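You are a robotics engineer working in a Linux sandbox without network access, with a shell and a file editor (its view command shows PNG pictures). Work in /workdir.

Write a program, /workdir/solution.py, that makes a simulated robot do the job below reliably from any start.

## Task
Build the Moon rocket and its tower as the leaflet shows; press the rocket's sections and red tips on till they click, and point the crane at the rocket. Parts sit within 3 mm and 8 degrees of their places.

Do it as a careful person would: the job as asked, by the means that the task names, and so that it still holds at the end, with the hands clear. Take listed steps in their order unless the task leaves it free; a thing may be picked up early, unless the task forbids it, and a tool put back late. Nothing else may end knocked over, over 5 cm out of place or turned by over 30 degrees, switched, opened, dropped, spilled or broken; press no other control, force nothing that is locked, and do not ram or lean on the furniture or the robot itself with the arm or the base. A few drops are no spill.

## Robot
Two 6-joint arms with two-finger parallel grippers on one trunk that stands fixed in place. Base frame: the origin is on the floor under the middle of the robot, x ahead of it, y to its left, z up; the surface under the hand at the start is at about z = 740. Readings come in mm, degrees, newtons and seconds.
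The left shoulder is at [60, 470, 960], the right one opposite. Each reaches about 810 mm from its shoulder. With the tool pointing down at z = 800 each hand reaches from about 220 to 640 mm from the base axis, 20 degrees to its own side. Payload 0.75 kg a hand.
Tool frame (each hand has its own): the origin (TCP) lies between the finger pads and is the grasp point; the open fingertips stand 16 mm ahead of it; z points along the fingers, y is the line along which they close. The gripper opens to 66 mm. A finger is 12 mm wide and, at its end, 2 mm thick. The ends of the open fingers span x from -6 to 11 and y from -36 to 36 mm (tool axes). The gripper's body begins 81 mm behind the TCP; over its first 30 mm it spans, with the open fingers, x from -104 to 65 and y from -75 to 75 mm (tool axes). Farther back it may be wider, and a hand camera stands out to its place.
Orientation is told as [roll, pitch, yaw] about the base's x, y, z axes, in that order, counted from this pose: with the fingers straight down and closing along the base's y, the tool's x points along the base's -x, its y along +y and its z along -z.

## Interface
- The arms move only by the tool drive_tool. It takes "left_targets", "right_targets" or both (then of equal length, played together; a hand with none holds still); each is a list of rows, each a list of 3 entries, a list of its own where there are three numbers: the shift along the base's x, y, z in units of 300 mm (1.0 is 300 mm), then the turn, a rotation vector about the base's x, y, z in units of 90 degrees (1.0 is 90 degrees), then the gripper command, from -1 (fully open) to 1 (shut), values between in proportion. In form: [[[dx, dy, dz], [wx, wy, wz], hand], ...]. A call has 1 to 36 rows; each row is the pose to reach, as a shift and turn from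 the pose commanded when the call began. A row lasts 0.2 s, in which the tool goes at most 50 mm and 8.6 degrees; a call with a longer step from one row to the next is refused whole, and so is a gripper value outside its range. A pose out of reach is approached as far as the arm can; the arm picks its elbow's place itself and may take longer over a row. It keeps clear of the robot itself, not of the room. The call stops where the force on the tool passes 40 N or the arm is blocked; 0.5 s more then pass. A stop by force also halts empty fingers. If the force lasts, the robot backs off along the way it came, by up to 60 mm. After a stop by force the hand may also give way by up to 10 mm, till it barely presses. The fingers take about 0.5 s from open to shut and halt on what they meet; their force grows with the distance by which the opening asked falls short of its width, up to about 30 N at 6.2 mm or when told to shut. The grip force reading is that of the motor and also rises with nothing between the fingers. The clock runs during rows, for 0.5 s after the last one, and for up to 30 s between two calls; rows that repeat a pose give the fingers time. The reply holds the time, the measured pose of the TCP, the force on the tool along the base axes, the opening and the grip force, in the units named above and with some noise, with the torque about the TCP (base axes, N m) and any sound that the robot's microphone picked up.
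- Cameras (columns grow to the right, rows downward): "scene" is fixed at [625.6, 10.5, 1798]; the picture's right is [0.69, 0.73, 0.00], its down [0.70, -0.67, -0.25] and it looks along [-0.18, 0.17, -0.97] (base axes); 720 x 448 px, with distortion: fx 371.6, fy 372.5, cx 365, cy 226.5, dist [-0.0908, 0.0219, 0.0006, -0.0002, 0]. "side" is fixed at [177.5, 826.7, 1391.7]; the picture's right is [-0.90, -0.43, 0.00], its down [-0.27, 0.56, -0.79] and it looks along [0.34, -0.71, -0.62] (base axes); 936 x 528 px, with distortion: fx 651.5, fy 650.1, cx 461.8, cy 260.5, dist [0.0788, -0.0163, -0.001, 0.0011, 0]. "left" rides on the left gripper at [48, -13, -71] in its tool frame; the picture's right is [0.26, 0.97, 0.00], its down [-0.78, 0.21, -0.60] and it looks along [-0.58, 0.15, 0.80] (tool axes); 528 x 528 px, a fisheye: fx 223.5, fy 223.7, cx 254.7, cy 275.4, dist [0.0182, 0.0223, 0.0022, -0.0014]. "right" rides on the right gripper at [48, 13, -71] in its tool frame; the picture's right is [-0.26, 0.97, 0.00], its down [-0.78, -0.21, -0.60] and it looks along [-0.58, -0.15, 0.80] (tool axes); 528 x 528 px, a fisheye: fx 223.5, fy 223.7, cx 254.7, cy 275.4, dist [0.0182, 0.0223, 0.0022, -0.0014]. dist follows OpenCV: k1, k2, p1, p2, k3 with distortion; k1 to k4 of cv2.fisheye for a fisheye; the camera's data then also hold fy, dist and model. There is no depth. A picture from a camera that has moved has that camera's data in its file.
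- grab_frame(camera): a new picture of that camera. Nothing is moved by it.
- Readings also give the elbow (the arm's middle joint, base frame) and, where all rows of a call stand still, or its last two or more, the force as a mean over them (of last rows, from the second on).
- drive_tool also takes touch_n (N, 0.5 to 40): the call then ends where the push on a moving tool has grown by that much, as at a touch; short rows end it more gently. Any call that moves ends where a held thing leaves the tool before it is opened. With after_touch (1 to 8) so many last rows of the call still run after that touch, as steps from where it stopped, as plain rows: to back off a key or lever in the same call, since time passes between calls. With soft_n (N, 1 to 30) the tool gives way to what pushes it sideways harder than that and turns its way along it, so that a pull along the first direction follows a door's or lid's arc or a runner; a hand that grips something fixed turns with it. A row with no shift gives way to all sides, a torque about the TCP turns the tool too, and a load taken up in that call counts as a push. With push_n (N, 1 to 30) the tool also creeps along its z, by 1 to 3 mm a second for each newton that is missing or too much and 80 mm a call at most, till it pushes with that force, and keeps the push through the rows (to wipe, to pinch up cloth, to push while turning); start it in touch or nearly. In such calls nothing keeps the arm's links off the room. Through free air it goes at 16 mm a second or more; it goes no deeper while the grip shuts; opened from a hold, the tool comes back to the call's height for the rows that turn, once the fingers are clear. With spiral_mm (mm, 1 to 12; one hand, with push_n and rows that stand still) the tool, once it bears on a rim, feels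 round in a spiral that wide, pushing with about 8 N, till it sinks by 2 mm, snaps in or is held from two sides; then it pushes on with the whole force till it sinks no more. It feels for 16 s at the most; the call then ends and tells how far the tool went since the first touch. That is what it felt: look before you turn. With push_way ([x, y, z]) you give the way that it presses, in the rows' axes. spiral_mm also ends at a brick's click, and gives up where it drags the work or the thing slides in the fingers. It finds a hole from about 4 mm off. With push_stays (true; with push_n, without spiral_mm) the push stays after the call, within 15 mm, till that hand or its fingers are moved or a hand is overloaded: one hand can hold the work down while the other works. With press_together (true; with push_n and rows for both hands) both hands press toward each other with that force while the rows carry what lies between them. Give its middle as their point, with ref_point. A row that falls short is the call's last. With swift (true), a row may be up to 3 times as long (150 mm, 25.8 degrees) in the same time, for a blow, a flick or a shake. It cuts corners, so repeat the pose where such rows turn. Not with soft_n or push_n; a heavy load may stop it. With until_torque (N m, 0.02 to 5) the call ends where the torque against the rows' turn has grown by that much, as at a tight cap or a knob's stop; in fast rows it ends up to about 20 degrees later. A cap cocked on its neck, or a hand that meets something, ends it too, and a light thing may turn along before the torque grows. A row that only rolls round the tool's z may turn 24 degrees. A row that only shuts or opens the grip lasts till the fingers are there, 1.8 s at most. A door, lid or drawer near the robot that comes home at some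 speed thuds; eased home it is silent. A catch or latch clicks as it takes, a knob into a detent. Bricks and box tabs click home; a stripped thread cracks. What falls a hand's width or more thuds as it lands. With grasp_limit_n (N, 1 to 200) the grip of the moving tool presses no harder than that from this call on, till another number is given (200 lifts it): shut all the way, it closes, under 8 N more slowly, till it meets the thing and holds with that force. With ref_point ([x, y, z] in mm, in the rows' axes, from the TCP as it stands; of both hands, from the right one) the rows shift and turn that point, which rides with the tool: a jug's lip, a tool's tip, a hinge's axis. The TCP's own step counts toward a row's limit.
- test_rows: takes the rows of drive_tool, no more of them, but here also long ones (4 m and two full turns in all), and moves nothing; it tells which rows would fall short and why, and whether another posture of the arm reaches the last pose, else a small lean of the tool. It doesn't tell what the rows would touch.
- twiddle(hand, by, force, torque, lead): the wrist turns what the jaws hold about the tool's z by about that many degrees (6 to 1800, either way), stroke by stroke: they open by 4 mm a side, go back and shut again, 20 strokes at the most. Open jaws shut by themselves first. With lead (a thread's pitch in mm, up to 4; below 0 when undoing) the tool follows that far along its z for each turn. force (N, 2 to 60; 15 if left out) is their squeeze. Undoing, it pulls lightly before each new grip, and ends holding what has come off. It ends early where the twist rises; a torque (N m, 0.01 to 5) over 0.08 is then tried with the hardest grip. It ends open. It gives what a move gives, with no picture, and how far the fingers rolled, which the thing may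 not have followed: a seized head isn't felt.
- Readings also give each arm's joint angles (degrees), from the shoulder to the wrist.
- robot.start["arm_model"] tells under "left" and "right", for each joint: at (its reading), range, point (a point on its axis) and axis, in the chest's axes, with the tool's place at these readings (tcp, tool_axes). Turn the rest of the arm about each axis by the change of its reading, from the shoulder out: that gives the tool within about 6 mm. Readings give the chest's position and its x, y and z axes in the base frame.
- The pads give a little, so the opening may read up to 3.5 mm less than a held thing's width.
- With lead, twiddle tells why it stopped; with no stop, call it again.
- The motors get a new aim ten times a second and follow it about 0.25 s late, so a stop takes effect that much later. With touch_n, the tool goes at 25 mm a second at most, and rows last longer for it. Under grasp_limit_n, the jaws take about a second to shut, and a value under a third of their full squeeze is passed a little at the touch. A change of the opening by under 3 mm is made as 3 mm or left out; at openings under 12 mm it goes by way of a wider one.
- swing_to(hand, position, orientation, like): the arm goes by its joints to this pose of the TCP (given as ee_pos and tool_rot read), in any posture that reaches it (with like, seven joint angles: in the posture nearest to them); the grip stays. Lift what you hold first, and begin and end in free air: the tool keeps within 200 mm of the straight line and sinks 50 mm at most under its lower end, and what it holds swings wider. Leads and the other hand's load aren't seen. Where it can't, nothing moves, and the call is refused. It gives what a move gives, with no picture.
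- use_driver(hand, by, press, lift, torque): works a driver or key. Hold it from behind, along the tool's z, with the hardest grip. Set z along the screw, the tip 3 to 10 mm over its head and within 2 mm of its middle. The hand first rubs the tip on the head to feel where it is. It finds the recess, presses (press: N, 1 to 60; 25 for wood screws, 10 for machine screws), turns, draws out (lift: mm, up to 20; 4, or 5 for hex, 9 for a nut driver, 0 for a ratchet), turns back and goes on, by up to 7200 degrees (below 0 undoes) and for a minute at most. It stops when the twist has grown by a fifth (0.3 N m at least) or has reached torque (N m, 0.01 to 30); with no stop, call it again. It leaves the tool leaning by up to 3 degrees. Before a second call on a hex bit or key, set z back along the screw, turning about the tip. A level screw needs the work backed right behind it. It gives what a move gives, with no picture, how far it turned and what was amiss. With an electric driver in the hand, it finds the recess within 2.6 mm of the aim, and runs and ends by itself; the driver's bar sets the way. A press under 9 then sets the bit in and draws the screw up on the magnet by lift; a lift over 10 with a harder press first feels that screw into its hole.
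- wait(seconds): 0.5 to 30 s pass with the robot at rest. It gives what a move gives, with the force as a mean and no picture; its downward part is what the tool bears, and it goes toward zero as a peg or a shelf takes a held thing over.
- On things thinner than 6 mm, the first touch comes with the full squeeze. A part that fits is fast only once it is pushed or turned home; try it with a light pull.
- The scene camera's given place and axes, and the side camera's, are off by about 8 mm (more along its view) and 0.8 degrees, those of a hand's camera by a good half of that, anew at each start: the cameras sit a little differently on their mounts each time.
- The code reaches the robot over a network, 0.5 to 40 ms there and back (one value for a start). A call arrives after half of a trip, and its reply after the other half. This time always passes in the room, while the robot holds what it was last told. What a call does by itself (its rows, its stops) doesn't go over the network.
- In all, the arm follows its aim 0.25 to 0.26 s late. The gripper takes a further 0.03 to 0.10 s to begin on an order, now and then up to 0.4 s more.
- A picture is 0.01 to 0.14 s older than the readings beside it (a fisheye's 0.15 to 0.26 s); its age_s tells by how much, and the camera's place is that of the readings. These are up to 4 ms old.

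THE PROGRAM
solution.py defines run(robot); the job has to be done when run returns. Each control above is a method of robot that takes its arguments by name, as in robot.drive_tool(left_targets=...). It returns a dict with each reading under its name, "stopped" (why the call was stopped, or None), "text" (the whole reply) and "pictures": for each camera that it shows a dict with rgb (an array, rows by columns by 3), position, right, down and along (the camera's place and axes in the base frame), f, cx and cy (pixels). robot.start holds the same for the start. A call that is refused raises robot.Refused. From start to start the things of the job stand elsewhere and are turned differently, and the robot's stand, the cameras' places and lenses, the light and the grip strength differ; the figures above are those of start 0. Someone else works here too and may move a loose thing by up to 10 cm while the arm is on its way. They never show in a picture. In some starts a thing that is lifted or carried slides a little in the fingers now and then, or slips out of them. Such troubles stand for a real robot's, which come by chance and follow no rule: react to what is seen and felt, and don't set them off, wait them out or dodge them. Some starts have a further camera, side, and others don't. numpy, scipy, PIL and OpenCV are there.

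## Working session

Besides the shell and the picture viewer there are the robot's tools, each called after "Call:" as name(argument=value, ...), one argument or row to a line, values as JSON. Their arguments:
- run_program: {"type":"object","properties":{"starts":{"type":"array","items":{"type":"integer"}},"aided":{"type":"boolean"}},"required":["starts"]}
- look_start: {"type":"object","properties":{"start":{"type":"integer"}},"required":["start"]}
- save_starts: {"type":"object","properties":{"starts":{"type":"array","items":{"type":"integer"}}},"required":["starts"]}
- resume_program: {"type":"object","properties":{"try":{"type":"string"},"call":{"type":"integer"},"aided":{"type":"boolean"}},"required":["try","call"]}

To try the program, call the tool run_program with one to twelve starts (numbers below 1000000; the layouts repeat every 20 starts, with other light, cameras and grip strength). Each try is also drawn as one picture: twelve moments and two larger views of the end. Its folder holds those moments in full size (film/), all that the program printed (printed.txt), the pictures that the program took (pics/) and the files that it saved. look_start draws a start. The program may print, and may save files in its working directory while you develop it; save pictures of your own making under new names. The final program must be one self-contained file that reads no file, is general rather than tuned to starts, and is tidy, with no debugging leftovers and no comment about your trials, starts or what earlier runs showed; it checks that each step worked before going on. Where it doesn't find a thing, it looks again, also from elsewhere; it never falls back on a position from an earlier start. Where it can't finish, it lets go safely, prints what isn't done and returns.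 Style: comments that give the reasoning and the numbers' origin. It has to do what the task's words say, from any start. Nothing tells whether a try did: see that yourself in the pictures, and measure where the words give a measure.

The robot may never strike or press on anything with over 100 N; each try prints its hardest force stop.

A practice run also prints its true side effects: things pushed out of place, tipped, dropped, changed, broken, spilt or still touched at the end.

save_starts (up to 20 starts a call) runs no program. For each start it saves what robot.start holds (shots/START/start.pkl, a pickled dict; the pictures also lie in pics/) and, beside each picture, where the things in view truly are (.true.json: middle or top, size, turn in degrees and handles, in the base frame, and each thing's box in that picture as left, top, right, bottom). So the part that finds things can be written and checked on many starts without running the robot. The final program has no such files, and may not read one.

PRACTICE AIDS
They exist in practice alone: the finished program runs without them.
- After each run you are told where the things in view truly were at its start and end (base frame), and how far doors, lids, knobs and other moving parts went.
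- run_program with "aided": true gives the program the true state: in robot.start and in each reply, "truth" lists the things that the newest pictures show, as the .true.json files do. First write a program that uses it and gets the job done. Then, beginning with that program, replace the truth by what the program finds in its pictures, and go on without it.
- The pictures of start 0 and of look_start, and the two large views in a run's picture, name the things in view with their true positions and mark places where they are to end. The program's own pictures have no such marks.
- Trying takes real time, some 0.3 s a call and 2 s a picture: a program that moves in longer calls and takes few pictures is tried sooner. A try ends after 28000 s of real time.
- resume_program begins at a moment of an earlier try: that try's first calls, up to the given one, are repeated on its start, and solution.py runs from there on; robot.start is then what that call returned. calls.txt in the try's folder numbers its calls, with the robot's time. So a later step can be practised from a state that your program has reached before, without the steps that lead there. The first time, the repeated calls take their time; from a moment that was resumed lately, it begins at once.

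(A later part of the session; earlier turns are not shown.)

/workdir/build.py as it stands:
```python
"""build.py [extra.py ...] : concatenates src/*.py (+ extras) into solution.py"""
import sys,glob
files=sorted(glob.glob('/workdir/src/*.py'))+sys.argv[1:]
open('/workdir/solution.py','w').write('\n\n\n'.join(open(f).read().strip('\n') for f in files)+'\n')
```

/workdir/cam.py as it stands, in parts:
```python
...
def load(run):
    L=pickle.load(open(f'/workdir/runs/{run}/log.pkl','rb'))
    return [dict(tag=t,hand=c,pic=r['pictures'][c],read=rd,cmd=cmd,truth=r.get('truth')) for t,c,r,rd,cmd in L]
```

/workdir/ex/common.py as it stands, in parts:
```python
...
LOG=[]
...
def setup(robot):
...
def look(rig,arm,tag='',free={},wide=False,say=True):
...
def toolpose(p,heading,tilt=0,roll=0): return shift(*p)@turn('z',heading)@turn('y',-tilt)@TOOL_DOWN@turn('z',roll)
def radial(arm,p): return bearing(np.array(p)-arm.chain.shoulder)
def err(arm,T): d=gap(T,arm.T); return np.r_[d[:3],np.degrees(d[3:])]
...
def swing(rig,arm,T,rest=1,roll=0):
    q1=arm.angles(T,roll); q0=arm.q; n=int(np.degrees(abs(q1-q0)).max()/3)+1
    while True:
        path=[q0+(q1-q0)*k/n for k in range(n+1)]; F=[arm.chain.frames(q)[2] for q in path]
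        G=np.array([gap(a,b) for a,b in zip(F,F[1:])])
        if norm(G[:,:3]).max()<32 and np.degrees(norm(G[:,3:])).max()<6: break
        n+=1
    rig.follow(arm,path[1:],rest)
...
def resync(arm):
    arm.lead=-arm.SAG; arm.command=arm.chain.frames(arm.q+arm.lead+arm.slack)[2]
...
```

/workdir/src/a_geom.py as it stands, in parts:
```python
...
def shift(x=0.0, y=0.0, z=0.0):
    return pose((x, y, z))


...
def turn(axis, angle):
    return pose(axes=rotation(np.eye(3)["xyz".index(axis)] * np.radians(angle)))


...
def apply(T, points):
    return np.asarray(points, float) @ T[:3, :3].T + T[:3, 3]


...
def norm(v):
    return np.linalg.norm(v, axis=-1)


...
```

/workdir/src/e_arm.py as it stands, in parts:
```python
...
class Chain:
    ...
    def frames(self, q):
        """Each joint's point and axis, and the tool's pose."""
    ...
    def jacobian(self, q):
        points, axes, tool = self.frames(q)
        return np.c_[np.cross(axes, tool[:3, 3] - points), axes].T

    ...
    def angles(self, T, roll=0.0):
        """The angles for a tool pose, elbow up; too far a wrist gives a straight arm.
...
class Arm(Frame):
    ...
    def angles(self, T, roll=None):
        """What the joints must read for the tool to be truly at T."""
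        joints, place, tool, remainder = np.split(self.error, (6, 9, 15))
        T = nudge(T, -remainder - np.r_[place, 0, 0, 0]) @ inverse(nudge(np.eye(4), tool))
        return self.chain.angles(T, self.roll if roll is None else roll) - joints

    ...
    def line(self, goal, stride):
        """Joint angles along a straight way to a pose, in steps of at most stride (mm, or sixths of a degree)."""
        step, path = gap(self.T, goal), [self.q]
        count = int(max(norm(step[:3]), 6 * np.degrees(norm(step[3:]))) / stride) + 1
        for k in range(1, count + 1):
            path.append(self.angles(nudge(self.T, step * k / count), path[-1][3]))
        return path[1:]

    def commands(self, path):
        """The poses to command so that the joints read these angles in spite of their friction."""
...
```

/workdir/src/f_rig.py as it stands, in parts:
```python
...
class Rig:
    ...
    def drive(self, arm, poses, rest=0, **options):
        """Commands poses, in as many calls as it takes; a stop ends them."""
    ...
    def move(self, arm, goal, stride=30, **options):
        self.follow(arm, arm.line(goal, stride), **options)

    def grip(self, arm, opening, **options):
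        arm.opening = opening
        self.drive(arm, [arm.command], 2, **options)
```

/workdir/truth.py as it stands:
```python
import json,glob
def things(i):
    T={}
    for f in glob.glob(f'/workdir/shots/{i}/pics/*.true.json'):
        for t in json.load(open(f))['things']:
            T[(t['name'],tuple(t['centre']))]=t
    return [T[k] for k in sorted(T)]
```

```bash
cd /workdir; ls runs shots/0 shots/0/pics start0 start0/pics; cat runs/009_start2/printed.txt | tail -60 | cut -c1-260
```

```text
runs:
002_start12
003_start0
004_start13
004_start2
004_start6
005_start2
005_start6
006_start2
007_start2
008_start2
009_start12
009_start2

shots/0:
pics
start.pkl

shots/0/pics:
000_left.json
000_left.png
000_left.true.json
000_right.json
000_right.png
000_right.true.json
000_scene.json
000_scene.png
000_scene.true.json
000_side.json
000_side.png
000_side.true.json

start0:
pics

start0/pics:
000_left.json
000_left.png
000_right.json
000_right.png
000_scene.json
000_scene.png
000_side.json
000_side.png
  rise [-6.17  5.92 -1.85] lead [ 0.09 -2.53 -2.12 -1.06  3.37  0.59]
  look after_first pad 0.89 776 part 0.81 434 arm [ 0.7  -0.68  0.07] [ 0.09  0.01 -0.04] inhand [-0.25 -0.41 -0.14] [0.23 0.36 0.  ]
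  RESULT first [-0.44  0.17 -0.14  0.4  -0.16  0.  ]
look left pre_booster seen 0.87 522 [ 0.59 -0.99  1.56] [ 0.04  0.08 -0.08] [('booster', '0.76 101')]
look left pre2_booster seen 0.80 339 [ 0.02 -0.29  0.15] [-0.06 -0.03 -0.1 ] [('booster', '0.76 153')]
at grasp booster [ 1.8   0.25  0.79 -0.11 -0.11 -0.01]
look left at_booster seen 0.95 193 [ 0.09  0.43 -0.19] [-0.19  0.01 -0.22] []
grip 24.4 31.8 [ 2.37  0.49  1.28 -0.38 -0.2  -0.03] [ 0.8 -0.4  0.3]
look left held_booster seen 0.81 275 [-0.1   0.06  0.54] [-0.1   0.05  0.  ] [('booster', '0.67 203')]
lifted 24.4 None ["left joints allow a turn about the tool's z of: [190.0, -150.0]"]
  look hover_booster pad 0.87 371 part 0.80 197 arm [ 0.93 -0.08 -0.17] [ 0.15 -0.07 -0.1 ] inhand [ 0.01  0.08 -0.38] [-0.15 -0.1  -0.  ]
  look near_booster pad 0.87 353 part 0.83 197 arm [-0.11 -0.06  0.64] [ 0.18 -0.13  0.07] inhand [ 0.03 -0.05  0.02] [ 0.1   0.01 -0.  ]
  near booster [ 0.4  -4.53 15.13 -0.41  0.02  0.07] F [-1.3  1.7  0.6] w 24.4 None []
  fix booster [-1.78  0.85 14.84  0.16 -0.02 -0.2 ] F [-2.4  2.1  0.1] w 24.4 None []
  fix booster [-0.37  1.48 14.91  0.26 -0.02 -0.1 ] F [0.2 0.5 1.7] w 24.4 None []
  fix booster [ 0.25 -0.2  14.91 -0.03 -0.05  0.51] F [ 0.8  0.2 -0.2] w 24.4 None []
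  look near2_booster pad 0.88 330 part 0.84 194 arm [ 0.27 -0.29 -0.04] [ 0.09  0.02 -0.12] inhand [-0.01  0.18 -0.28] [-0.22 -0.08  0.  ]
  near2 booster [-0.35 -0.16 15.29 -0.01  0.26  0.36] F [ 0.8  0.2 -0.2] w 24.4 None []
  down booster [ 0.33 -0.12  8.21 -0.03  0.19 -0.21] F [-1.   0.2  1.7] w 24.4 None []
  look down_booster pad 0.88 325 part 0.81 201 arm [0.01 0.26 0.28] [ 0.05 -0.03 -0.11] inhand [-0.04 -0.16  0.2 ] [ 0.24  0.01 -0.  ]
  down booster [-0.03 -0.27  8.37 -0.05 -0.03 -0.38] F [-1.   0.2  1.7] w 24.4 None []
  push {} 2.5s booster [ 0.39  5.71 -0.09  1.28 -0.19 -0.39] F [-0.5 -0.1 16.2] w 24.4 None []
  look push_booster pad 0.84 352 part 0.55 182 arm [0.05 0.1  0.27] [ 0.06  0.01 -0.09] inhand [-2.71  1.38 -1.07] [-1.13 -1.66 -0.01]
  push booster [-1.45  8.31  1.2   2.85  1.05 -0.46] F [-0.5 -0.1 16.2] w 24.4 None []
  push {} 2.6s booster [-1.29  8.14  1.3   2.84  1.04 -0.35] F [-1.9  1.2 16.9] w 24.4 None []
  look push_booster pad 0.85 355 part 0.50 171 arm [-0.03  0.01 -0.02] [ 0.01  0.   -0.03] inhand [-0.26  1.13  0.09] [-0.66 -0.14 -0.02]
  push booster [-2.59  8.58  1.08  2.96  1.7  -0.46] F [-1.9  1.2 16.9] w 24.4 None []
  open booster [-2.39  8.89  1.27  3.05  1.61 -0.45] F [-0.1 -0.8 -0.2] w 38.5 None []
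  rise [-6.65  8.43 12.52] lead [ 0.31 -1.15 -1.61 -0.38  2.01  0.08]
  look after_booster pad 0.85 412 part 0.84 213 arm [-0.11 -0.87  0.3 ] [ 0.25 -0.24  0.06] inhand [0.05 0.05 0.27] [-0.25  0.09  0.  ]
  RESULT booster [ 0.05 -0.05  0.27  0.07  0.26  0.  ]
look left pre_booster seen 0.87 746 [ 0.46 -0.86  0.85] [-0.06 -0.05 -0.09] [('booster', '0.87 94')]
look left pre2_booster seen 0.87 628 [-0.09 -0.35  0.08] [-0.   -0.03  0.07] [('booster', '0.73 155')]
at grasp booster [-0.11  0.85 -0.5   0.07  0.11  0.27]
look left at_booster seen 0.82 511 [ 0.24 -0.62 -0.06] [-0.1   0.13 -0.05] []
grip 24.4 32.2 [0.91 0.47 0.33 0.08 0.14 0.12] [-3.6  1.5  0.1]
look left held_booster seen 0.86 602 [ 0.15 -0.07  0.29] [ 0.04 -0.03 -0.03] [('booster', '0.67 212')]
lifted 24.4 None ["left joints allow a turn about the tool's z of: [200.0, -140.0]"]
  look hover_booster pad 0.92 520 part 0.68 148 arm [ 0.87 -0.75  0.51] [ 0.19 -0.03 -0.14] inhand [0.18 0.47 0.08] [-0.3   0.13  0.  ]
  look near_booster pad 0.90 494 part 0.48 179 arm [-0.36 -0.08  0.02] [ 0.1  -0.04  0.03] inhand [-0.18  0.74 -0.68] [-0.59  0.53  0.01]
  near booster [-0.91  5.26 32.44  1.03  0.54 -0.15] F [-2.3  3.3  9.1] w 24.2 None []
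  fix booster [-0.39 11.84 31.04  2.74 -0.03 -0.05] F [ 4.3 -6.5 20.4] w 24.2 None []
  fix booster [-0.31  9.9  30.    2.35 -0.15  0.25] F [ 6.6 -6.6 26.3] w 24.2 None []
  fix booster [-0.03  1.39 21.51  0.86 -0.06 -0.22] F [ 4.  -4.2 28. ] w 24.4 None []
  fix booster [-0.6  -2.88 13.   -0.65  0.36  0.1 ] F [ 2.6 -1.6 26.6] w 24.4 None []
  look near2_booster pad 0.89 412 part 0.42 137 arm [ 0.43 -0.11  0.34] [ 0.05 -0.01  0.01] inhand [-0.49  0.04  0.17] [ 0.2   1.13 -0.  ]
  near2 booster [-1.4  -2.17 13.17 -1.77  0.08  0.11] F [ 2.6 -1.6 26.6] w 24.4 None []
  down booster [-0.59  4.32 10.    0.73 -0.07  0.3 ] F [10.1 -9.6 26. ] w 24.2 None []
  look down_booster pad 0.93 407 part 0.33 131 arm [ 0.29  0.06 -0.06] [ 0.05 -0.02 -0.  ] inhand [-0.17 -0.24  0.42] [-0.1  -0.22  0.  ]
  down booster [-1.13  4.56  9.53  0.92  0.09  0.24] F [10.1 -9.6 26. ] w 24.2 None []
  push {'spiral_mm': 4} 16.9s booster [-0.48  0.33  5.06 -4.06  0.02  0.02] F [0.1 0.6 9.7] w 24.2 None ['the left tool went since the first touch: [2.9, -3.3, -4.3]']
  look push_booster pad 0.86 408 part 0.35 138 arm [ 0.3  -0.53  0.2 ] [ 0.01  0.06 -0.04] inhand [2.44 1.89 1.4 ] [-2.55  2.06  0.07]
  push booster [-2.66 -2.02  3.97 -6.37  2.43 -0.1 ] F [0.1 0.6 9.7] w 24.2 None ['the left tool went since the first touch: [2.9, -3.3, -4.3]']
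  push {} 2.5s booster [-2.69  7.18  0.1  -4.58  2.38  0.04] F [ 5.5 -6.8 14.6] w 24.2 None []
  look push_booster pad 0.88 400 part 0.40 163 arm [ 0.33  0.28 -0.19] [0.09 0.05 0.12] inhand [ 2.35 -1.25 -1.79] [ 1.92 -1.08 -0.08]
  push booster [-2.01  4.78  1.74 -3.46  0.51  0.18] F [ 5.5 -6.8 14.6] w 24.2 None []
  open booster [-1.9   4.92  1.72 -3.39  0.54  0.21] F [ 2.4 -3.2 -0.3] w 38.3 None ["left hand out of reach, approached as far as the arm can: row 1 (row 1: the arm can't take that pose from this posture; short by 0.0 mm and 4.0 degrees)"]
  rise [-9.45 11.22  0.7 ] lead [-4.91 -0.44  0.65 -0.1   2.25  3.67]
  look after_booster pad 0.87 544 part 0.27 227 arm [ 0.39 -0.7   0.45] [ 0.04 -0.02 -0.11] inhand [ 2.33 -1.4   6.71] [-0.4  -0.56  0.  ]
  RESULT booster [-1.28 -2.4   6.71 -0.58  0.37  0.  ]
```

View /workdir/start0/pics/000_scene.png

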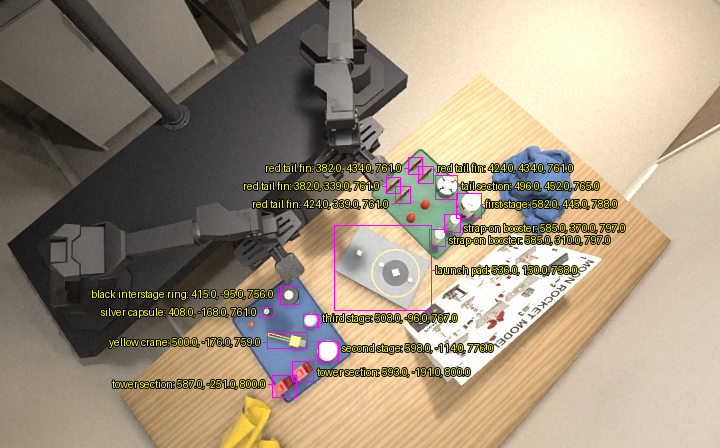

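View /workdir/start0/pics/000_side.png

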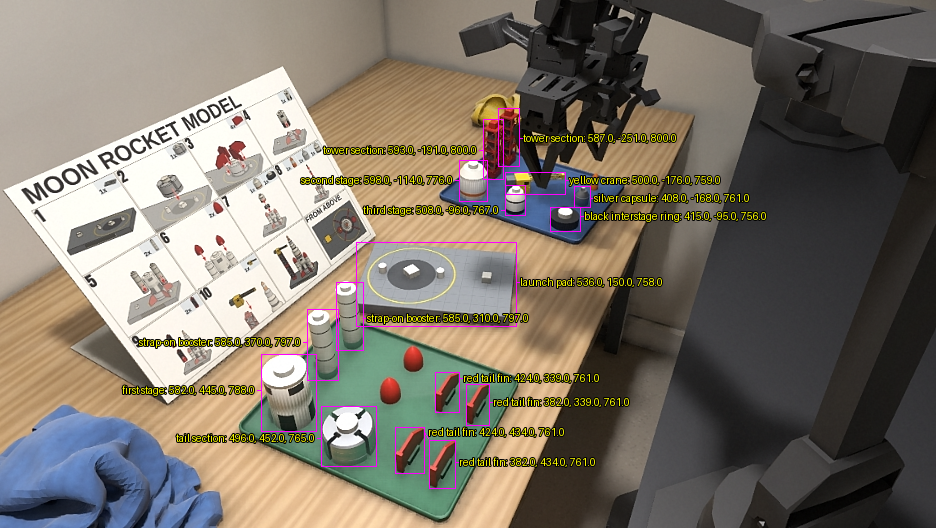

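```bash
cd /workdir; tail -3 runs/009_start2/calls.txt | cut -c1-200; cat ex/servo.py; python - <<'E'
import pickle,numpy as np
s=pickle.load(open('shots/0/start.pkl','rb'))
print(s['arm_model']['left']['range'], s['arm_model']['right']['range'])
from truth import things
for i in range(20):
    T=things(i); g=lambda n:[t for t in T if n in t['name']]
    p=g('pad')[0]; a=g('first')[0]; b=g('second')[0]
    print(i,'pad',p['centre'][:2],p['yaw'],'first',a['centre'][:2],a['yaw'],'second',b['centre'][:2],b['yaw'],'crane',[(t['centre'][:2],t['yaw']) for t in g('crane')])
print({t['name'] for t in things(0)})
E
cat > ex/stiff.py <<'E'
def run(robot):
    rig=setup(robot); L,R=rig.arms; pad=rig.pad; arm=L; D=[]
    K=np.array([43,265,227,10.4,37,10.4])
    def rec(tag):
        D.append(dict(tag=tag,q=arm.q,qc=arm.chain.angles(arm.command,arm.roll),F=arm.force,M=np.array(rig.reply['left_ft_torque']),J=arm.chain.jacobian(arm.q),T=arm.T,stopped=rig.reply['stopped']))
    try:
        rig.move(R,toolpose((300,-400,1000),0))
        c=pad.T[:3,3]; h=radial(arm,c); d=np.array([np.cos(np.radians(h)),np.sin(np.radians(h)),0])
        for dz,dy,tilt in ((230,0,10),(200,35,25),(150,-20,20)):
            p=arm.chain.shoulder*(1,1,0)+d*min(norm((c-arm.chain.shoulder)[:2])-80,520)+(0,0,740+dz)
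            rig.move(arm,toolpose(p,h+dy,tilt),rest=2); look(rig,arm,'cal',wide=True,say=False)
        LOG.clear()
        rng=np.random.default_rng(0)
        T0=toolpose(apply(pad.T,(0,0,110)),h,20); rig.move(arm,T0,rest=2)
        for wig in (0,1.5,0,1.5):
            E=[]
            for k in range(10):
                G=shift(*rng.normal(size=3)*(1.5,1.5,.5))@T0
                poses=arm.commands(arm.line(G,3))
                if wig: poses=[T@turn('z',wig*(-1)**(len(poses)-i)) for i,T in enumerate(poses)]+[poses[-1]]
                rig.drive(arm,poses,1); arm.lead = arm.chain.angles(arm.command, arm.roll) - arm.q - arm.slack
                E.append(err(arm,G)); rec('servo%g'%wig); D[-1]['goal']=arm.angles(G)
            print('wiggle',wig,np.sqrt(np.mean(np.square(E),0)))
        rig.grip(arm,0)
        pt=min([apply(pad.T,(-25,s*50,24)) for s in (-1,1)],key=lambda p:norm(p-arm.chain.shoulder))
        for tilt,dh in ((0,0),(40,0),(40,50)):
            T=toolpose(pt,h+dh,tilt)@shift(0,0,-16)
            swing(rig,arm,shift(0,0,60)@T); rig.move(arm,shift(0,0,8)@T); rig.move(arm,shift(0,0,-1)@T,stride=2,rest=2); rec('touch')
            qc=arm.chain.angles(arm.command,arm.roll); J=arm.chain.jacobian(arm.q); T1=arm.T; f0=0
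            for f in (4,8,12,16,20,25,30,20,10,0):
                rig.drive(arm,[arm.chain.frames(qc+J[:3].T@(0,0,-x)/1000/K)[2] for x in np.linspace(f0,f,5)[1:]],3); f0=f; rec('push')
                print(tilt,dh,f,err(arm,T1),arm.force,rig.reply['left_ft_torque'],rig.reply['stopped'])
                if rig.reply['stopped']: break
            resync(arm); rig.move(arm,shift(0,0,60)@T)
    finally: pickle.dump(D,open('stiff.pkl','wb'))
E
python build.py ex/common.py ex/stiff.py
```

```text
303 443.4 s drive_tool
304 443.4 s grab_frame
305 445.1 s drive_tool
def run(robot):
    rig=setup(robot); calibrate(rig); rng=np.random.default_rng(0); E=[]
    for arm in rig.arms:
        c=rig.pad.T[:3,3]; h=radial(arm,c); d=np.array([np.cos(np.radians(h)),np.sin(np.radians(h)),0])
        for k in range(10):
            tilt=rng.uniform(0,40); r=min(norm((c-arm.chain.shoulder)[:2]),560+tilt*2)-rng.uniform(0,80)
            p=arm.chain.shoulder*(1,1,0)+d*r+(0,0,rng.uniform(900,1000))+np.r_[rng.uniform(-40,40,2)*.5,0]
            T=toolpose(p,h+rng.uniform(-25,25),tilt)
            rig.move(arm,shift(0,0,25)@T); e=[err(arm,shift(0,0,25)@T)]
            look(rig,arm,'t')
            rig.move(arm,T,stride=8); e.append(err(arm,T))
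            for i in range(4): rig.move(arm,T); e.append(err(arm,T))
            T2=shift(0,0,-12)@T; rig.move(arm,T2,stride=3); e.append(err(arm,T2))
            E.append(e); print(norm(np.array(e)[:,:3]),np.degrees(arm.lead))
        rig.move(arm,toolpose((300,arm.side*400,1000),0))
        print(np.degrees(arm.error[:6]),arm.error[6:12])
    print(np.sqrt((np.array(E)**2).mean(0)))
    save()
[[-175.0, 175.0], [-104.0, 70.0], [0.0, 0.0], [2.0, 178.0], [-175.0, 175.0], [-105.0, 126.0], [-175.0, 175.0]] [[-175.0, 175.0], [-104.0, 70.0], [0.0, 0.0], [2.0, 178.0], [-175.0, 175.0], [-105.0, 126.0], [-175.0, 175.0]]
0 pad [536.0, 150.0] 18.0 first [582.0, 445.0] -90.0 second [598.0, -114.0] -96.0 crane [([500.0, -176.0], -147.0)]
1 pad [413.0, 32.0] 175.0 first [484.0, 403.0] -87.0 second [502.0, -162.0] -94.0 crane [([390.0, -240.0], -50.0)]
2 pad [420.0, 47.0] 136.0 first [482.0, 391.0] -93.0 second [482.0, -153.0] -90.0 crane [([395.0, -282.0], -38.0)]
3 pad [405.0, -68.0] 90.0 first [481.0, 306.0] -91.0 second [482.0, -253.0] -90.0 crane [([395.0, -389.0], -80.0)]
4 pad [494.0, 20.0] 128.0 first [632.0, 345.0] -90.0 second [672.0, -201.0] -88.0 crane [([577.0, -303.0], -88.0)]
5 pad [413.0, -48.0] -120.0 first [527.0, 304.0] -88.0 second [532.0, -253.0] -90.0 crane [([435.0, -353.0], -90.0)]
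6 pad [427.0, 81.0] 11.0 first [532.0, 395.0] -90.0 second [532.0, -153.0] -90.0 crane [([442.0, -259.0], -5.0)]
7 pad [478.0, -27.0] -122.0 first [532.0, 295.0] -90.0 second [546.0, -259.0] -96.0 crane [([440.0, -348.0], -96.0)]
8 pad [533.0, 130.0] -150.0 first [632.0, 445.0] -90.0 second [632.0, -103.0] -90.0 crane [([535.0, -202.0], -90.0)]
9 pad [405.0, 41.0] -158.0 first [520.0, 399.0] -94.0 second [543.0, -170.0] -96.0 crane [([457.0, -249.0], -139.0)]
10 pad [409.0, 134.0] 33.0 first [532.0, 445.0] -90.0 second [555.0, -112.0] -90.0 crane [([457.0, -211.0], -90.0)]
11 pad [423.0, 83.0] -16.0 first [532.0, 395.0] -90.0 second [532.0, -156.0] -86.0 crane [([462.0, -242.0], -87.0)]
12 pad [410.0, 101.0] -172.0 first [479.0, 461.0] -87.0 second [482.0, -103.0] -90.0 crane [([385.0, -203.0], -90.0)]
13 pad [447.0, 63.0] -52.0 first [532.0, 395.0] -90.0 second [547.0, -153.0] -89.0 crane [([454.0, -273.0], -69.0)]
14 pad [406.0, 132.0] 77.0 first [482.0, 445.0] -90.0 second [495.0, -114.0] -94.0 crane [([392.0, -206.0], -94.0)]
15 pad [395.0, -44.0] 22.0 first [524.0, 304.0] -92.0 second [544.0, -234.0] -80.0 crane [([468.0, -324.0], -154.0)]
16 pad [390.0, 69.0] -72.0 first [532.0, 395.0] -90.0 second [563.0, -162.0] -95.0 crane [([476.0, -239.0], 88.0)]
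17 pad [403.0, -49.0] -29.0 first [480.0, 305.0] -92.0 second [482.0, -253.0] -90.0 crane [([391.0, -348.0], 88.0)]
18 pad [411.0, 55.0] -166.0 first [526.0, 392.0] -97.0 second [532.0, -153.0] -90.0 crane [([435.0, -252.0], -90.0)]
19 pad [425.0, 113.0] -78.0 first [483.0, 452.0] -92.0 second [491.0, -102.0] -89.0 crane [([397.0, -203.0], -89.0)]
{'red tail fin', 'launch pad', 'third stage', 'tail section', 'tower section', 'strap-on booster', 'silver capsule', 'yellow crane', 'first stage', 'second stage', 'black interstage ring'}
```

Call:
run_program(
  starts=[2,12],
  aided=true,
)

```text
start 2: the program ran to its end; ended at 145 s after 89 calls; force stops 1, the hardest at 46 N; side effects: none; picture: runs/010_start2/film.png
truly, at the start (base frame, mm): launch pad middle [420.0, 47.0, 758.0], turned 136.0 degrees; tail section middle [390.0, 395.0, 765.0], turned -93.0 degrees; red tail fin middle [282.0, 389.0, 761.0], turned -93.0 degrees; red tail fin middle [277.0, 294.0, 761.0], turned -93.0 degrees; red tail fin middle [323.0, 387.0, 761.0], turned -93.0 degrees; red tail fin middle [319.0, 292.0, 761.0], turned -93.0 degrees; strap-on booster middle [481.0, 316.0, 797.0], turned -93.0 degrees; tower section middle [485.0, -230.0, 800.0], turned -90.0 degrees; strap-on booster middle [479.0, 256.0, 797.0], turned -93.0 degrees; tower section middle [485.0, -290.0, 800.0], turned -90.0 degrees; yellow crane middle [395.0, -282.0, 759.0], turned -38.0 degrees; first stage middle [482.0, 391.0, 788.0], turned -93.0 degrees; black interstage ring middle [298.0, -153.0, 756.0], turned -90.0 degrees; second stage middle [482.0, -153.0, 776.0], turned -90.0 degrees; third stage middle [390.0, -145.0, 767.0], turned -90.0 degrees; silver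 capsule middle [298.0, -227.0, 761.0], turned -90.0 degrees
truly, at the end (base frame, mm): launch pad middle [420.0, 47.0, 758.0], turned 136.0 degrees; tail section middle [390.0, 395.0, 765.0], turned -93.0 degrees; red tail fin middle [282.0, 389.0, 761.0], turned -93.0 degrees; red tail fin middle [277.0, 294.0, 761.0], turned -93.0 degrees; red tail fin middle [323.0, 387.0, 761.0], turned -93.0 degrees; red tail fin middle [319.0, 292.0, 761.0], turned -93.0 degrees; strap-on booster middle [481.0, 316.0, 797.0], turned -93.0 degrees; tower section middle [485.0, -230.0, 800.0], turned -90.0 degrees; strap-on booster middle [479.0, 256.0, 797.0], turned -93.0 degrees; tower section middle [485.0, -290.0, 800.0], turned -90.0 degrees; yellow crane middle [395.0, -282.0, 759.0], turned -38.0 degrees; first stage middle [482.0, 391.0, 788.0], turned -93.0 degrees; black interstage ring middle [298.0, -153.0, 756.0], turned -90.0 degrees; second stage middle [482.0, -153.0, 776.0], turned -90.0 degrees; third stage middle [390.0, -145.0, 767.0], turned -90.0 degrees; silver capsule middle [298.0, -227.0, 761.0], turned -90.0 degrees
06 -0.08  0.2 ] [-4.5  4.4 10. ] [-0.04, 0.04, 0.02] None
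0 0 8 [ 0.3  -0.3  -0.2  -0.09 -0.21  0.2 ] [ 0.6 -0.3 14.8] [0.1, 0.11, 0.01] None
0 0 12 [ 0.41 -0.4  -0.2   0.05 -0.22  0.2 ] [-0.1 -0.2 16.6] [0.07, 0.06, 0.0] None
0 0 16 [ 0.4  -0.4  -0.3  -0.03 -0.28  0.2 ] [ 0.6 -0.5 20.3] [0.1, 0.07, 0.03] None
0 0 20 [ 0.41 -0.4  -0.3   0.05 -0.22  0.2 ] [-5.1  4.1 22.5] [0.0, -0.01, 0.04] None
0 0 25 [ 0.4  -0.4  -0.3  -0.03 -0.28  0.2 ] [-5.   4.9 26.4] [-0.03, -0.07, 0.01] None
0 0 30 [ 0.5  -0.5  -0.4  -0.1  -0.35  0.2 ] [ 4.5 -3.7 34.6] [0.08, 0.1, -0.05] None
0 0 20 [ 0.41 -0.5  -0.3   0.05 -0.22  0.2 ] [ 2.6 -1.7 25. ] [0.08, 0.06, -0.02] None
0 0 10 [ 0.41 -0.4  -0.2   0.05 -0.22  0.2 ] [ 1.8 -1.  16.2] [0.14, 0.08, -0.05] None
0 0 0 [ 0.31 -0.3   0.01  0.28 -0.03  0.2 ] [-6.8  6.8  5.5] [-0.04, -0.01, -0.02] None
40 0 4 [ 0.32 -0.47 -0.04 -0.11 -0.38 -0.51] [-2.8  3.8 10.7] [0.0, -0.04, 0.03] None
40 0 8 [ 0.21 -0.45 -0.16 -0.08 -0.25 -0.37] [-1.   1.6 13.4] [-0.05, -0.12, 0.09] None
40 0 12 [ 0.32 -0.48 -0.24 -0.26 -0.2  -0.71] [-1.1  1.  17.6] [-0.07, -0.06, 0.01] None
40 0 16 [ 0.31 -0.36 -0.35 -0.22 -0.08 -0.47] [ 0.2  1.8 19.4] [-0.03, -0.15, 0.05] None
40 0 20 [ 0.11 -0.44 -0.37  0.1  -0.3  -0.94] [ 2.7 -0.3 18.9] [-0.12, -0.15, 0.06] None
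40 0 25 [ 0.11 -0.35 -0.46  0.05 -0.24 -1.21] [ 4.1 -1.6 22.9] [-0.18, -0.22, 0.04] None
40 0 30 [ 0.   -0.15 -0.35 -0.   -0.19 -1.37] [ 4.8 -3.3 26.8] [-0.11, -0.35, 0.12] None
40 0 20 [ 0.1  -0.3  -0.2   0.12  0.01 -0.93] [ 1.4  0.9 23.4] [-0.09, -0.17, 0.0] None
40 0 10 [ 0.21 -0.26 -0.05 -0.27 -0.02 -0.64] [ 0.2  2.8 15.8] [-0.04, -0.02, -0.04] None
40 0 0 [ 0.51 -0.56  0.15 -0.39 -0.03 -0.1 ] [-1.9  3.1  9.5] [-0.01, 0.08, -0.05] None
40 50 4 [ 0.39 -0.18 -0.02 -0.77  0.59  0.76] [-2.3  3.2 11.5] [0.09, -0.04, -0.02] None
40 50 8 [ 0.77 -0.17  0.06 -1.64  1.15  1.75] [ 0.   2.2 16. ] [0.06, -0.11, -0.06] None
40 50 12 [ 0.95  0.04  0.03 -2.61  1.8   2.3 ] [ 0.9  1.  20.3] [0.11, -0.14, -0.1] None
40 50 16 [ 1.23  0.26  0.   -3.73  2.69  3.6 ] [ 5.8 -1.7 24.7] [0.1, -0.11, -0.04] None
40 50 20 [ 1.51  0.48 -0.03 -4.63  3.48  4.5 ] [ 4.   2.1 29.7] [-0.02, -0.25, -0.13] None
40 50 25 [ 1.69  0.69 -0.15 -5.63  4.14  5.35] [ 6.6 -1.2 34.8] [0.14, -0.27, -0.13] None
40 50 30 [ 0.78 -1.2   1.32 -6.79  4.67  5.98] [ 0.7 -1.5 -0.3] [0.01, -0.02, 0.04] stopped in row 4 (left hand): the force on the tool passed its limit at 46 N (the readings are from after the stop); the commanded pose is now the measured one

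start 12: the program ran to its end; ended at 139 s after 87 calls; force stops 1, the hardest at 43 N; side effects: none; picture: runs/010_start12/film.png
truly, at the start (base frame, mm): launch pad middle [410.0, 101.0, 758.0], turned -172.0 degrees; tail section middle [388.0, 457.0, 765.0], turned -87.0 degrees; red tail fin middle [280.0, 441.0, 761.0], turned -87.0 degrees; red tail fin middle [284.0, 346.0, 761.0], turned -87.0 degrees; red tail fin middle [322.0, 443.0, 761.0], turned -87.0 degrees; red tail fin middle [326.0, 348.0, 761.0], turned -87.0 degrees; strap-on booster middle [486.0, 386.0, 797.0], turned -87.0 degrees; tower section middle [485.0, -180.0, 800.0], turned -90.0 degrees; strap-on booster middle [489.0, 327.0, 797.0], turned -87.0 degrees; tower section middle [485.0, -240.0, 800.0], turned -90.0 degrees; yellow crane middle [385.0, -203.0, 759.0], turned -90.0 degrees; first stage middle [479.0, 461.0, 788.0], turned -87.0 degrees; black interstage ring middle [298.0, -103.0, 756.0], turned -90.0 degrees; second stage middle [482.0, -103.0, 776.0], turned -90.0 degrees; third stage middle [390.0, -95.0, 767.0], turned -90.0 degrees; silver capsule middle [298.0, -177.0, 761.0], turned -90.0 degrees
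truly, at the end (base frame, mm): launch pad middle [410.0, 101.0, 758.0], turned -172.0 degrees; tail section middle [388.0, 457.0, 765.0], turned -87.0 degrees; red tail fin middle [280.0, 441.0, 761.0], turned -87.0 degrees; red tail fin middle [284.0, 346.0, 761.0], turned -87.0 degrees; red tail fin middle [322.0, 443.0, 761.0], turned -87.0 degrees; red tail fin middle [326.0, 348.0, 761.0], turned -87.0 degrees; strap-on booster middle [486.0, 386.0, 797.0], turned -87.0 degrees; tower section middle [485.0, -180.0, 800.0], turned -90.0 degrees; strap-on booster middle [489.0, 327.0, 797.0], turned -87.0 degrees; tower section middle [485.0, -240.0, 800.0], turned -90.0 degrees; yellow crane middle [385.0, -203.0, 759.0], turned -90.0 degrees; first stage middle [479.0, 461.0, 788.0], turned -87.0 degrees; black interstage ring middle [298.0, -103.0, 756.0], turned -90.0 degrees; second stage middle [482.0, -103.0, 776.0], turned -90.0 degrees; third stage middle [390.0, -95.0, 767.0], turned -90.0 degrees; silver capsule middle [298.0, -177.0, 761.0], turned -90.0 degrees
 0.94 0.25 0.22 0.19]
wiggle 1.5 [0.82 1.19 0.73 0.34 0.21 0.44]
0 0 4 [-0.01 -0.02 -0.09 -0.08 -0.21 -0.01] [0.9 0.7 7.8] [-0.01, 0.0, -0.03] None
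0 0 8 [ 0.09 -0.02 -0.09 -0.08 -0.21 -0.01] [ 0.1  0.5 14. ] [0.04, 0.06, -0.04] None
0 0 12 [ 0.1  -0.04 -0.17  0.06 -0.35 -0.21] [-0.7  2.5 16.1] [0.0, -0.09, 0.14] None
0 0 16 [ 0.11 -0.05 -0.16  0.13 -0.42 -0.21] [ 1.  -0.6 18.9] [-0.05, -0.04, -0.05] None
0 0 20 [ 0.1  -0.06 -0.16  0.05 -0.49 -0.22] [ 1.4 -0.7 24.2] [0.05, 0.03, -0.04] None
0 0 25 [ 0.1   0.04 -0.26  0.05 -0.49 -0.22] [ 0.7 -1.5 27. ] [0.0, -0.05, 0.1] None
0 0 30 [ 0.12 -0.09 -0.23  0.26 -0.71 -0.42] [-0.9  0.6 30.1] [-0.09, -0.08, -0.03] None
0 0 20 [ 0.03 -0.08 -0.13  0.33 -0.64 -0.42] [ 2.2 -1.  21.2] [-0.08, -0.07, 0.02] None
0 0 10 [ 0.04 -0.16 -0.14  0.41 -0.43 -0.41] [ 0.4 -0.1 13.6] [0.04, 0.02, -0.02] None
0 0 0 [ 0.01 -0.14 -0.07  0.13 -0.28 -0.21] [0.  1.1 5.8] [0.01, -0.05, 0.03] None
40 0 4 [ 0.03 -0.18 -0.1   0.51 -0.24 -0.52] [-5.9  3.1 13.6] [-0.02, 0.05, -0.02] None
40 0 8 [ 0.09 -0.17 -0.08  0.68 -0.29 -0.38] [-5.1  1.7 15.4] [-0.05, 0.03, 0.06] None
40 0 12 [-0.01 -0.35 -0.14  1.22 -0.74 -0.56] [-3.6  0.8 18.9] [-0.02, 0.09, 0.04] None
40 0 16 [-0.26 -0.44 -0.12  1.64 -1.08 -0.89] [-1.3 -3.  19.6] [-0.11, -0.1, 0.0] None
40 0 20 [ 0.02 -0.7  -0.41  2.15 -1.05 -1.01] [-3.3 -1.3 26. ] [-0.24, -0.15, 0.0] None
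40 0 25 [-0.09 -0.86 -0.45  2.65 -1.34 -0.62] [-1.5 -3.5 28.6] [-0.21, -0.14, -0.07] None
40 0 30 [-0.2  -1.12 -0.52  3.2  -1.69 -0.88] [-0.3 -5.7 32.6] [-0.31, -0.26, -0.12] None
40 0 20 [-0.11 -0.84 -0.37  2.71 -1.09 -0.76] [-1.1 -4.6 22.7] [-0.11, -0.02, -0.02] None
40 0 10 [ 0.21 -0.49 -0.24  1.57 -0.24 -0.09] [-2.7  1.  17. ] [-0.03, 0.04, -0.05] None
40 0 0 [ 0.2  -1.37  0.09  0.36 -0.08 -0.53] [-0.2 -0.7  1.7] [0.05, 0.02, -0.03] None
40 50 4 [ 0.17  0.06  0.02 -0.51  0.44  0.82] [-4.5  4.3 16.2] [0.15, -0.11, 0.07] None
40 50 8 [ 0.37  0.21 -0.08 -1.26  0.86  1.44] [-2.3  4.6 20.1] [0.23, -0.09, 0.03] None
40 50 12 [ 0.53  0.47 -0.07 -2.04  1.24  2.58] [-0.6  5.6 25.3] [0.03, -0.08, -0.05] None
40 50 16 [ 0.66  0.61 -0.06 -2.49  1.56  3.17] [ 1.5  3.1 28.3] [0.27, -0.21, -0.04] None
40 50 20 [ 0.6   0.89 -0.06 -3.24  2.13  3.98] [ 1.5  4.7 34. ] [0.21, -0.28, -0.01] None
40 50 25 [ 1.5  -0.68  1.96 -4.15  2.15  4.69] [0.9 0.  0.1] [-0.02, 0.01, -0.04] stopped in row 4 (left hand): the force on the tool passed its limit at 43 N (the readings are from after the stop); the commanded pose is now the measured one
```

```bash
cd /workdir; grep wiggle runs/010_start*/printed.txt; python - <<'E'
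import pickle,numpy as np
np.set_printoptions(precision=2,suppress=True,linewidth=200)
D=sum([pickle.load(open(f'runs/010_start{s}/stiff.pkl','rb')) for s in (2,12)],[])
X=[];Y=[];tags=[]
for d in D:
    if d['stopped']: continue
    W=np.r_[d['F']/1000,d['M']]; tau=-d['J'].T@W
    X.append(d['qc']-d['q']); Y.append(tau); tags.append(d['tag'])
X=np.array(X);Y=np.array(Y); tags=np.array(tags)
for j in range(6):
    A=np.c_[X[:,j],np.ones(len(X))]; c=np.linalg.lstsq(A,Y[:,j],rcond=None)[0]
    print(j,'K %.1f off %.2f res %.3f range'%(c[0],c[1],np.std(Y[:,j]-A@c)),np.degrees([X[:,j].min(),X[:,j].max()]))
for d,x,y in zip(D,X,Y):
    if d['tag'].startswith('servo'): print(d['tag'],'qc-q',np.degrees(x),'q-goal',np.degrees(d['q']-d['goal']))
    if d['tag']=='touch': break
for d in D[40+22:40+32]: print(np.degrees(d['q']),np.degrees(d['qc']-d['q']),-d['J'].T@np.r_[d['F']/1000,d['M']])
E
```

```text
runs/010_start12/printed.txt:wiggle 0 [0.98 1.05 0.82 0.17 0.12 0.15]
runs/010_start12/printed.txt:wiggle 1.5 [1.08 0.91 0.76 0.2  0.22 0.25]
runs/010_start12/printed.txt:wiggle 0 [1.12 1.31 0.94 0.25 0.22 0.19]
runs/010_start12/printed.txt:wiggle 1.5 [0.82 1.19 0.73 0.34 0.21 0.44]
runs/010_start2/printed.txt:wiggle 0 [0.97 0.78 1.14 0.22 0.18 0.11]
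runs/010_start2/printed.txt:wiggle 1.5 [1.25 0.95 1.42 0.19 0.33 0.25]
runs/010_start2/printed.txt:wiggle 0 [0.61 0.96 1.3  0.21 0.2  0.25]
runs/010_start2/printed.txt:wiggle 1.5 [0.65 0.94 1.5  0.19 0.1  0.5 ]
0 K 63.4 off -0.14 res 0.374 range [-1.77  1.61]
1 K 188.7 off 3.87 res 2.095 range [-2.22  4.27]
2 K 112.0 off 1.92 res 2.279 range [-1.64  4.64]
3 K 0.8 off -0.15 res 0.573 range [-3.68 30.77]
4 K -14.7 off 0.03 res 1.167 range [-4.69  1.41]
5 K -0.0 off -0.00 res 0.054 range [-29.76   1.4 ]
servo0 qc-q [-0.17 -0.55 -1.25 -0.36 -0.37  0.08] q-goal [-0.02  0.06 -0.02 -0.07  0.31 -0.01]
servo0 qc-q [-0.14 -0.33 -1.11 -0.64 -0.5   0.45] q-goal [-0.03 -0.01 -0.14  0.27 -0.11 -0.36]
servo0 qc-q [ 0.36 -0.76 -0.3  -0.42 -0.43  0.64] q-goal [ 0.07  0.02 -0.21 -0.38 -0.07  0.21]
servo0 qc-q [-0.15 -1.65 -0.57 -0.45 -0.16  0.38] q-goal [-0.06  0.09  0.27  0.18 -0.23 -0.13]
servo0 qc-q [-0.13 -1.86 -0.4  -0.72 -0.2   0.33] q-goal [-0.01  0.21 -0.16  0.11 -0.01  0.06]
servo0 qc-q [ 0.48 -0.71 -1.11 -0.85 -0.31  0.71] q-goal [-0.05 -0.13  0.11  0.13  0.35  0.01]
servo0 qc-q [ 0.48 -0.71 -0.44 -0.95 -0.38  0.91] q-goal [-0.   -0.02 -0.07  0.09 -0.18 -0.2 ]
servo0 qc-q [ 0.04 -0.11 -1.53 -0.38  0.01  0.47] q-goal [ 0.06 -0.41  0.49 -0.57 -0.14  0.44]
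servo0 qc-q [-0.12 -0.26 -1.21 -0.22 -0.23  0.02] q-goal [-0.01  0.15 -0.32 -0.   -0.    0.05]
servo0 qc-q [-0.14 -1.62 -0.64 -0.55  0.02  0.29] q-goal [ 0.01  0.16  0.03  0.33 -0.26 -0.26]
servo1.5 qc-q [-0.1  -1.63 -0.72 -0.44 -0.28  0.45] q-goal [-0.02  0.01  0.08 -0.27  0.54  0.24]
servo1.5 qc-q [ 0.35 -0.25 -1.19 -0.61 -0.26  0.74] q-goal [ 0.09 -0.18 -0.13  0.33 -0.27 -0.28]
servo1.5 qc-q [-0.21 -0.32 -0.49 -0.34 -0.28  0.63] q-goal [-0.    0.07 -0.1  -0.44  0.26  0.1 ]
servo1.5 qc-q [ 0.4  -0.2  -1.25 -0.39 -0.36  0.58] q-goal [-0.05 -0.11  0.16  0.21  0.08  0.06]
servo1.5 qc-q [ 0.39 -1.7  -0.24 -0.58 -0.54  0.9 ] q-goal [ 0.01  0.3  -0.41  0.03 -0.06 -0.32]
servo1.5 qc-q [-0.13 -1.77 -0.35 -0.63 -0.39  0.86] q-goal [-0.05  0.07  0.11  0.1  -0.15  0.04]
servo1.5 qc-q [ 0.29 -0.31 -1.16 -0.75 -0.22  0.71] q-goal [ 0.14 -0.26  0.22  0.06  0.07  0.15]
servo1.5 qc-q [-0.13 -0.52 -0.57 -0.8  -0.22  0.82] q-goal [-0.14  0.06  0.01  0.21 -0.24 -0.5 ]
servo1.5 qc-q [ 0.24 -1.66 -0.64 -0.21 -0.16  0.32] q-goal [ 0.2   0.08  0.07 -0.75  0.18  0.9 ]
servo1.5 qc-q [-0.09 -0.16 -1.3  -0.7  -0.22  1.01] q-goal [-0.23 -0.29  0.06  0.65  0.05 -1.09]
servo0 qc-q [ 0.45 -0.33 -0.56 -0.89 -0.26  0.91] q-goal [-0.11  0.04 -0.13  0.03 -0.08  0.5 ]
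servo0 qc-q [ 0.41 -1.65 -0.54 -0.35 -0.28  0.16] q-goal [ 0.17  0.25 -0.02 -0.54 -0.1   0.35]
servo0 qc-q [ 0.49 -1.7  -1.2  -0.66 -0.25  0.62] q-goal [-0.08  0.05  0.06  0.46  0.2  -0.06]
servo0 qc-q [-0.01 -1.89 -0.16 -1.04 -0.56  0.75] q-goal [-0.06  0.19 -0.44  0.22  0.07 -0.53]
servo0 qc-q [ 0.39 -0.44 -0.84 -0.51 -0.52  0.83] q-goal [ 0.16 -0.26  0.08 -0.53  0.21  0.32]
servo0 qc-q [-0.16 -1.62 -0.4  -0.38 -0.36  0.21] q-goal [-0.01  0.06  0.17  0.03 -0.4   0.22]
servo0 qc-q [ 0.47 -1.79 -0.39 -0.71 -0.26  0.72] q-goal [-0.07  0.09 -0.01  0.17  0.14 -0.11]
servo0 qc-q [-0.09 -0.27 -1.23 -0.71 -0.27  0.37] q-goal [ 0.   -0.33  0.24  0.03  0.01 -0.04]
servo0 qc-q [ 0.09 -1.12 -0.23 -0.78 -0.62  0.78] q-goal [-0.03  0.1  -0.4   0.04  0.12 -0.08]
servo0 qc-q [ 0.5  -0.32 -1.   -0.77 -0.49  0.77] q-goal [ 0.   -0.05  0.17 -0.01  0.1   0.08]
servo1.5 qc-q [ 0.45 -1.77 -0.29 -0.68 -0.51  1.06] q-goal [ 0.05  0.25 -0.11 -0.09 -0.21 -0.29]
servo1.5 qc-q [-0.15 -1.75 -1.17 -0.53 -0.13  0.77] q-goal [ 0.04 -0.01  0.27  0.   -0.14  0.3 ]
servo1.5 qc-q [-0.16 -0.28 -1.21 -0.69 -0.29  0.95] q-goal [ 0.01 -0.28  0.04  0.13  0.16 -0.58]
servo1.5 qc-q [-0.11 -1.81 -0.26 -0.62 -0.47  0.8 ] q-goal [-0.05  0.33 -0.35 -0.2  -0.06  0.55]
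servo1.5 qc-q [ 0.12 -0.41 -0.88 -0.7  -0.63  0.99] q-goal [-0.01 -0.2   0.01  0.24  0.4  -0.59]
servo1.5 qc-q [-0.16 -1.12 -0.11 -0.6  -0.69  0.7 ] q-goal [ 0.06  0.06 -0.16 -0.26 -0.17  0.7 ]
servo1.5 qc-q [-0.19 -1.74 -0.37 -0.52 -0.38  1.  ] q-goal [ 0.03  0.07  0.26  0.07 -0.31 -0.7 ]
servo1.5 qc-q [ 0.37 -0.46 -0.8  -0.66 -0.61  0.75] q-goal [-0.   -0.08 -0.17 -0.02  0.47  0.65]
servo1.5 qc-q [ 0.38 -0.48 -0.64 -0.67 -0.71  0.98] q-goal [-0.01  0.03 -0.16  0.05 -0.14 -0.63]
servo1.5 qc-q [ 0.48 -1.74 -0.39 -0.72 -0.33  0.85] q-goal [-0.1   0.05  0.35  0.01 -0.38  0.53]
[-56.18  46.5   83.06  56.69  39.74 -97.69] [ 0.23  0.15 -1.64 -0.08  0.7   0.46] [-0.38  2.84  0.54 -0.26 -0.77 -0.05]
[-55.98  46.48  82.77  55.52  39.61 -97.56] [ 0.03  0.65 -1.05 -0.73  0.73  0.33] [-0.33  5.73  2.11 -0.74 -0.8  -0.07]
[-55.79  46.46  82.48  54.38  39.58 -97.7 ] [-0.16  1.16 -0.45 -1.4   0.67  0.47] [-0.83  8.72  4.29 -1.4  -0.62 -0.09]
[-55.5   46.25  82.59  53.37  38.99 -97.69] [-0.45  1.86 -0.25 -2.2   1.15  0.46] [-0.67 11.41  6.12 -1.87 -0.38 -0.15]
[-55.21  46.2   82.24  51.61  38.94 -97.62] [-0.73  2.39  0.41 -2.26  1.11  0.4 ] [-1.64 14.8   9.21 -2.63  0.16 -0.1 ]
[-54.93  46.12  82.02  50.11  38.76 -97.35] [-1.02  2.97  0.94 -2.57  1.18  0.13] [-2.35 17.09  9.53 -2.87 -0.31 -0.1 ]
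[-54.66  46.    81.99  48.95  38.41 -97.46] [-1.28  3.7   1.35 -3.68  1.41  0.23] [-2.08 20.63 12.47 -3.54  0.35 -0.2 ]
[-54.61  45.74  81.95  47.9   38.03 -97.68] [-1.33  4.56  1.78 -4.89  1.66  0.45] [ 0.28  0.12  0.47 -0.04  0.26  0.03]
[-45.58  27.34  95.64  -2.69  37.52   1.11] [-0.32 -2.22  0.2  -0.4  -0.87 -0.06] [-0.39 -0.58  1.19 -0.16  0.87 -0.08]
[-45.62  26.92  95.78  -2.49  37.69   0.92] [-0.32 -2.01  0.08 -0.45 -0.63  0.25] [-0.54 -0.25  1.16 -0.13  0.82 -0.04]
```

```bash
cd /workdir; python - <<'E'
import pickle,numpy as np
np.set_printoptions(precision=2,suppress=True,linewidth=200)
segs=[]
for s in (2,12):
    D=pickle.load(open(f'runs/010_start{s}/stiff.pkl','rb'))
    X=np.degrees([d['qc']-d['q'] for d in D if d['tag'].startswith('servo')]); print('band',np.percentile(X,12,axis=0),np.percentile(X,88,axis=0),'q',np.degrees(D[0]['q']))
    for d in D:
        if d['tag']=='touch': segs.append([])
        if d['tag'] in('touch','push') and not d['stopped']: segs[-1].append((d['qc']-d['q'],-d['J'].T@np.r_[d['F']/1000,d['M']],d['q']))
for s in segs:
    X=np.array([a for a,b,c in s]); Y=np.array([b for a,b,c in s]); X-=X.mean(0); Y-=Y.mean(0)
    print('K',(X*Y).sum(0)/(X*X).sum(0),'range',np.degrees(np.ptp(X,axis=0)),'tau',np.ptp(Y,axis=0),'q',np.degrees(s[0][2]))
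E
```

```text
band [-0.16 -1.77 -1.22 -0.79 -0.58  0.31] [ 0.47 -0.26 -0.28 -0.37 -0.19  0.96] q [-49.71  34.84  82.03  -0.59  43.13   0.99]
band [-0.25 -1.95 -1.01 -0.91 -0.79  0.43] [ 0.5  -0.45  0.   -0.48 -0.39  1.2 ] q [-45.58  27.34  95.64  -2.69  37.52   1.11]
K [333.96 253.97 292.31 -18.21 144.19   6.69] range [0.08 4.16 1.92 0.26 0.96 0.34] tau [ 0.98 20.43 12.93  0.35  2.93  0.09] q [-44.49  59.68  46.2   -0.39  74.36   6.02]
K [ 90.41 192.93 216.18   0.77  62.16  -0.12] range [0.35 3.68 2.57 8.05 1.26 8.12] tau [ 1.2  12.57 10.44  0.34  1.36  0.08] q [-43.02  39.68  97.79 -66.57   4.19  72.09]
K [ 79.66 284.45 228.69  55.2   76.56   6.57] range [1.52 3.55 2.99 3.6  0.74 0.34] tau [ 2.02 17.79 11.93  3.29  1.15  0.14] q [-56.18  46.5   83.06  56.69  39.74 -97.69]
K [ 26.79 233.17 260.71  11.27  39.23  -0.63] range [0.28 3.31 1.6  0.65 0.48 0.33] tau [ 1.08 13.99  7.17  0.4   0.92  0.2 ] q [-39.83  40.66  83.86  -1.86  56.14   6.51]
K [ 92.87 252.63 241.11  -0.41  67.24   0.18] range [ 1.34  3.26  2.67 13.21  4.29 13.06] tau [ 2.78 15.94 11.42  0.21  5.28  0.13] q [-37.67  30.18 120.43  20.05 -13.5  -14.47]
K [137.25 264.52 222.26  53.45  70.24  -1.52] range [0.86 2.39 2.02 2.36 0.9  0.35] tau [ 1.93 10.95  7.72  2.33  1.27  0.15] q [ -53.88   34.68  108.55   70.63   35.78 -119.39]
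```

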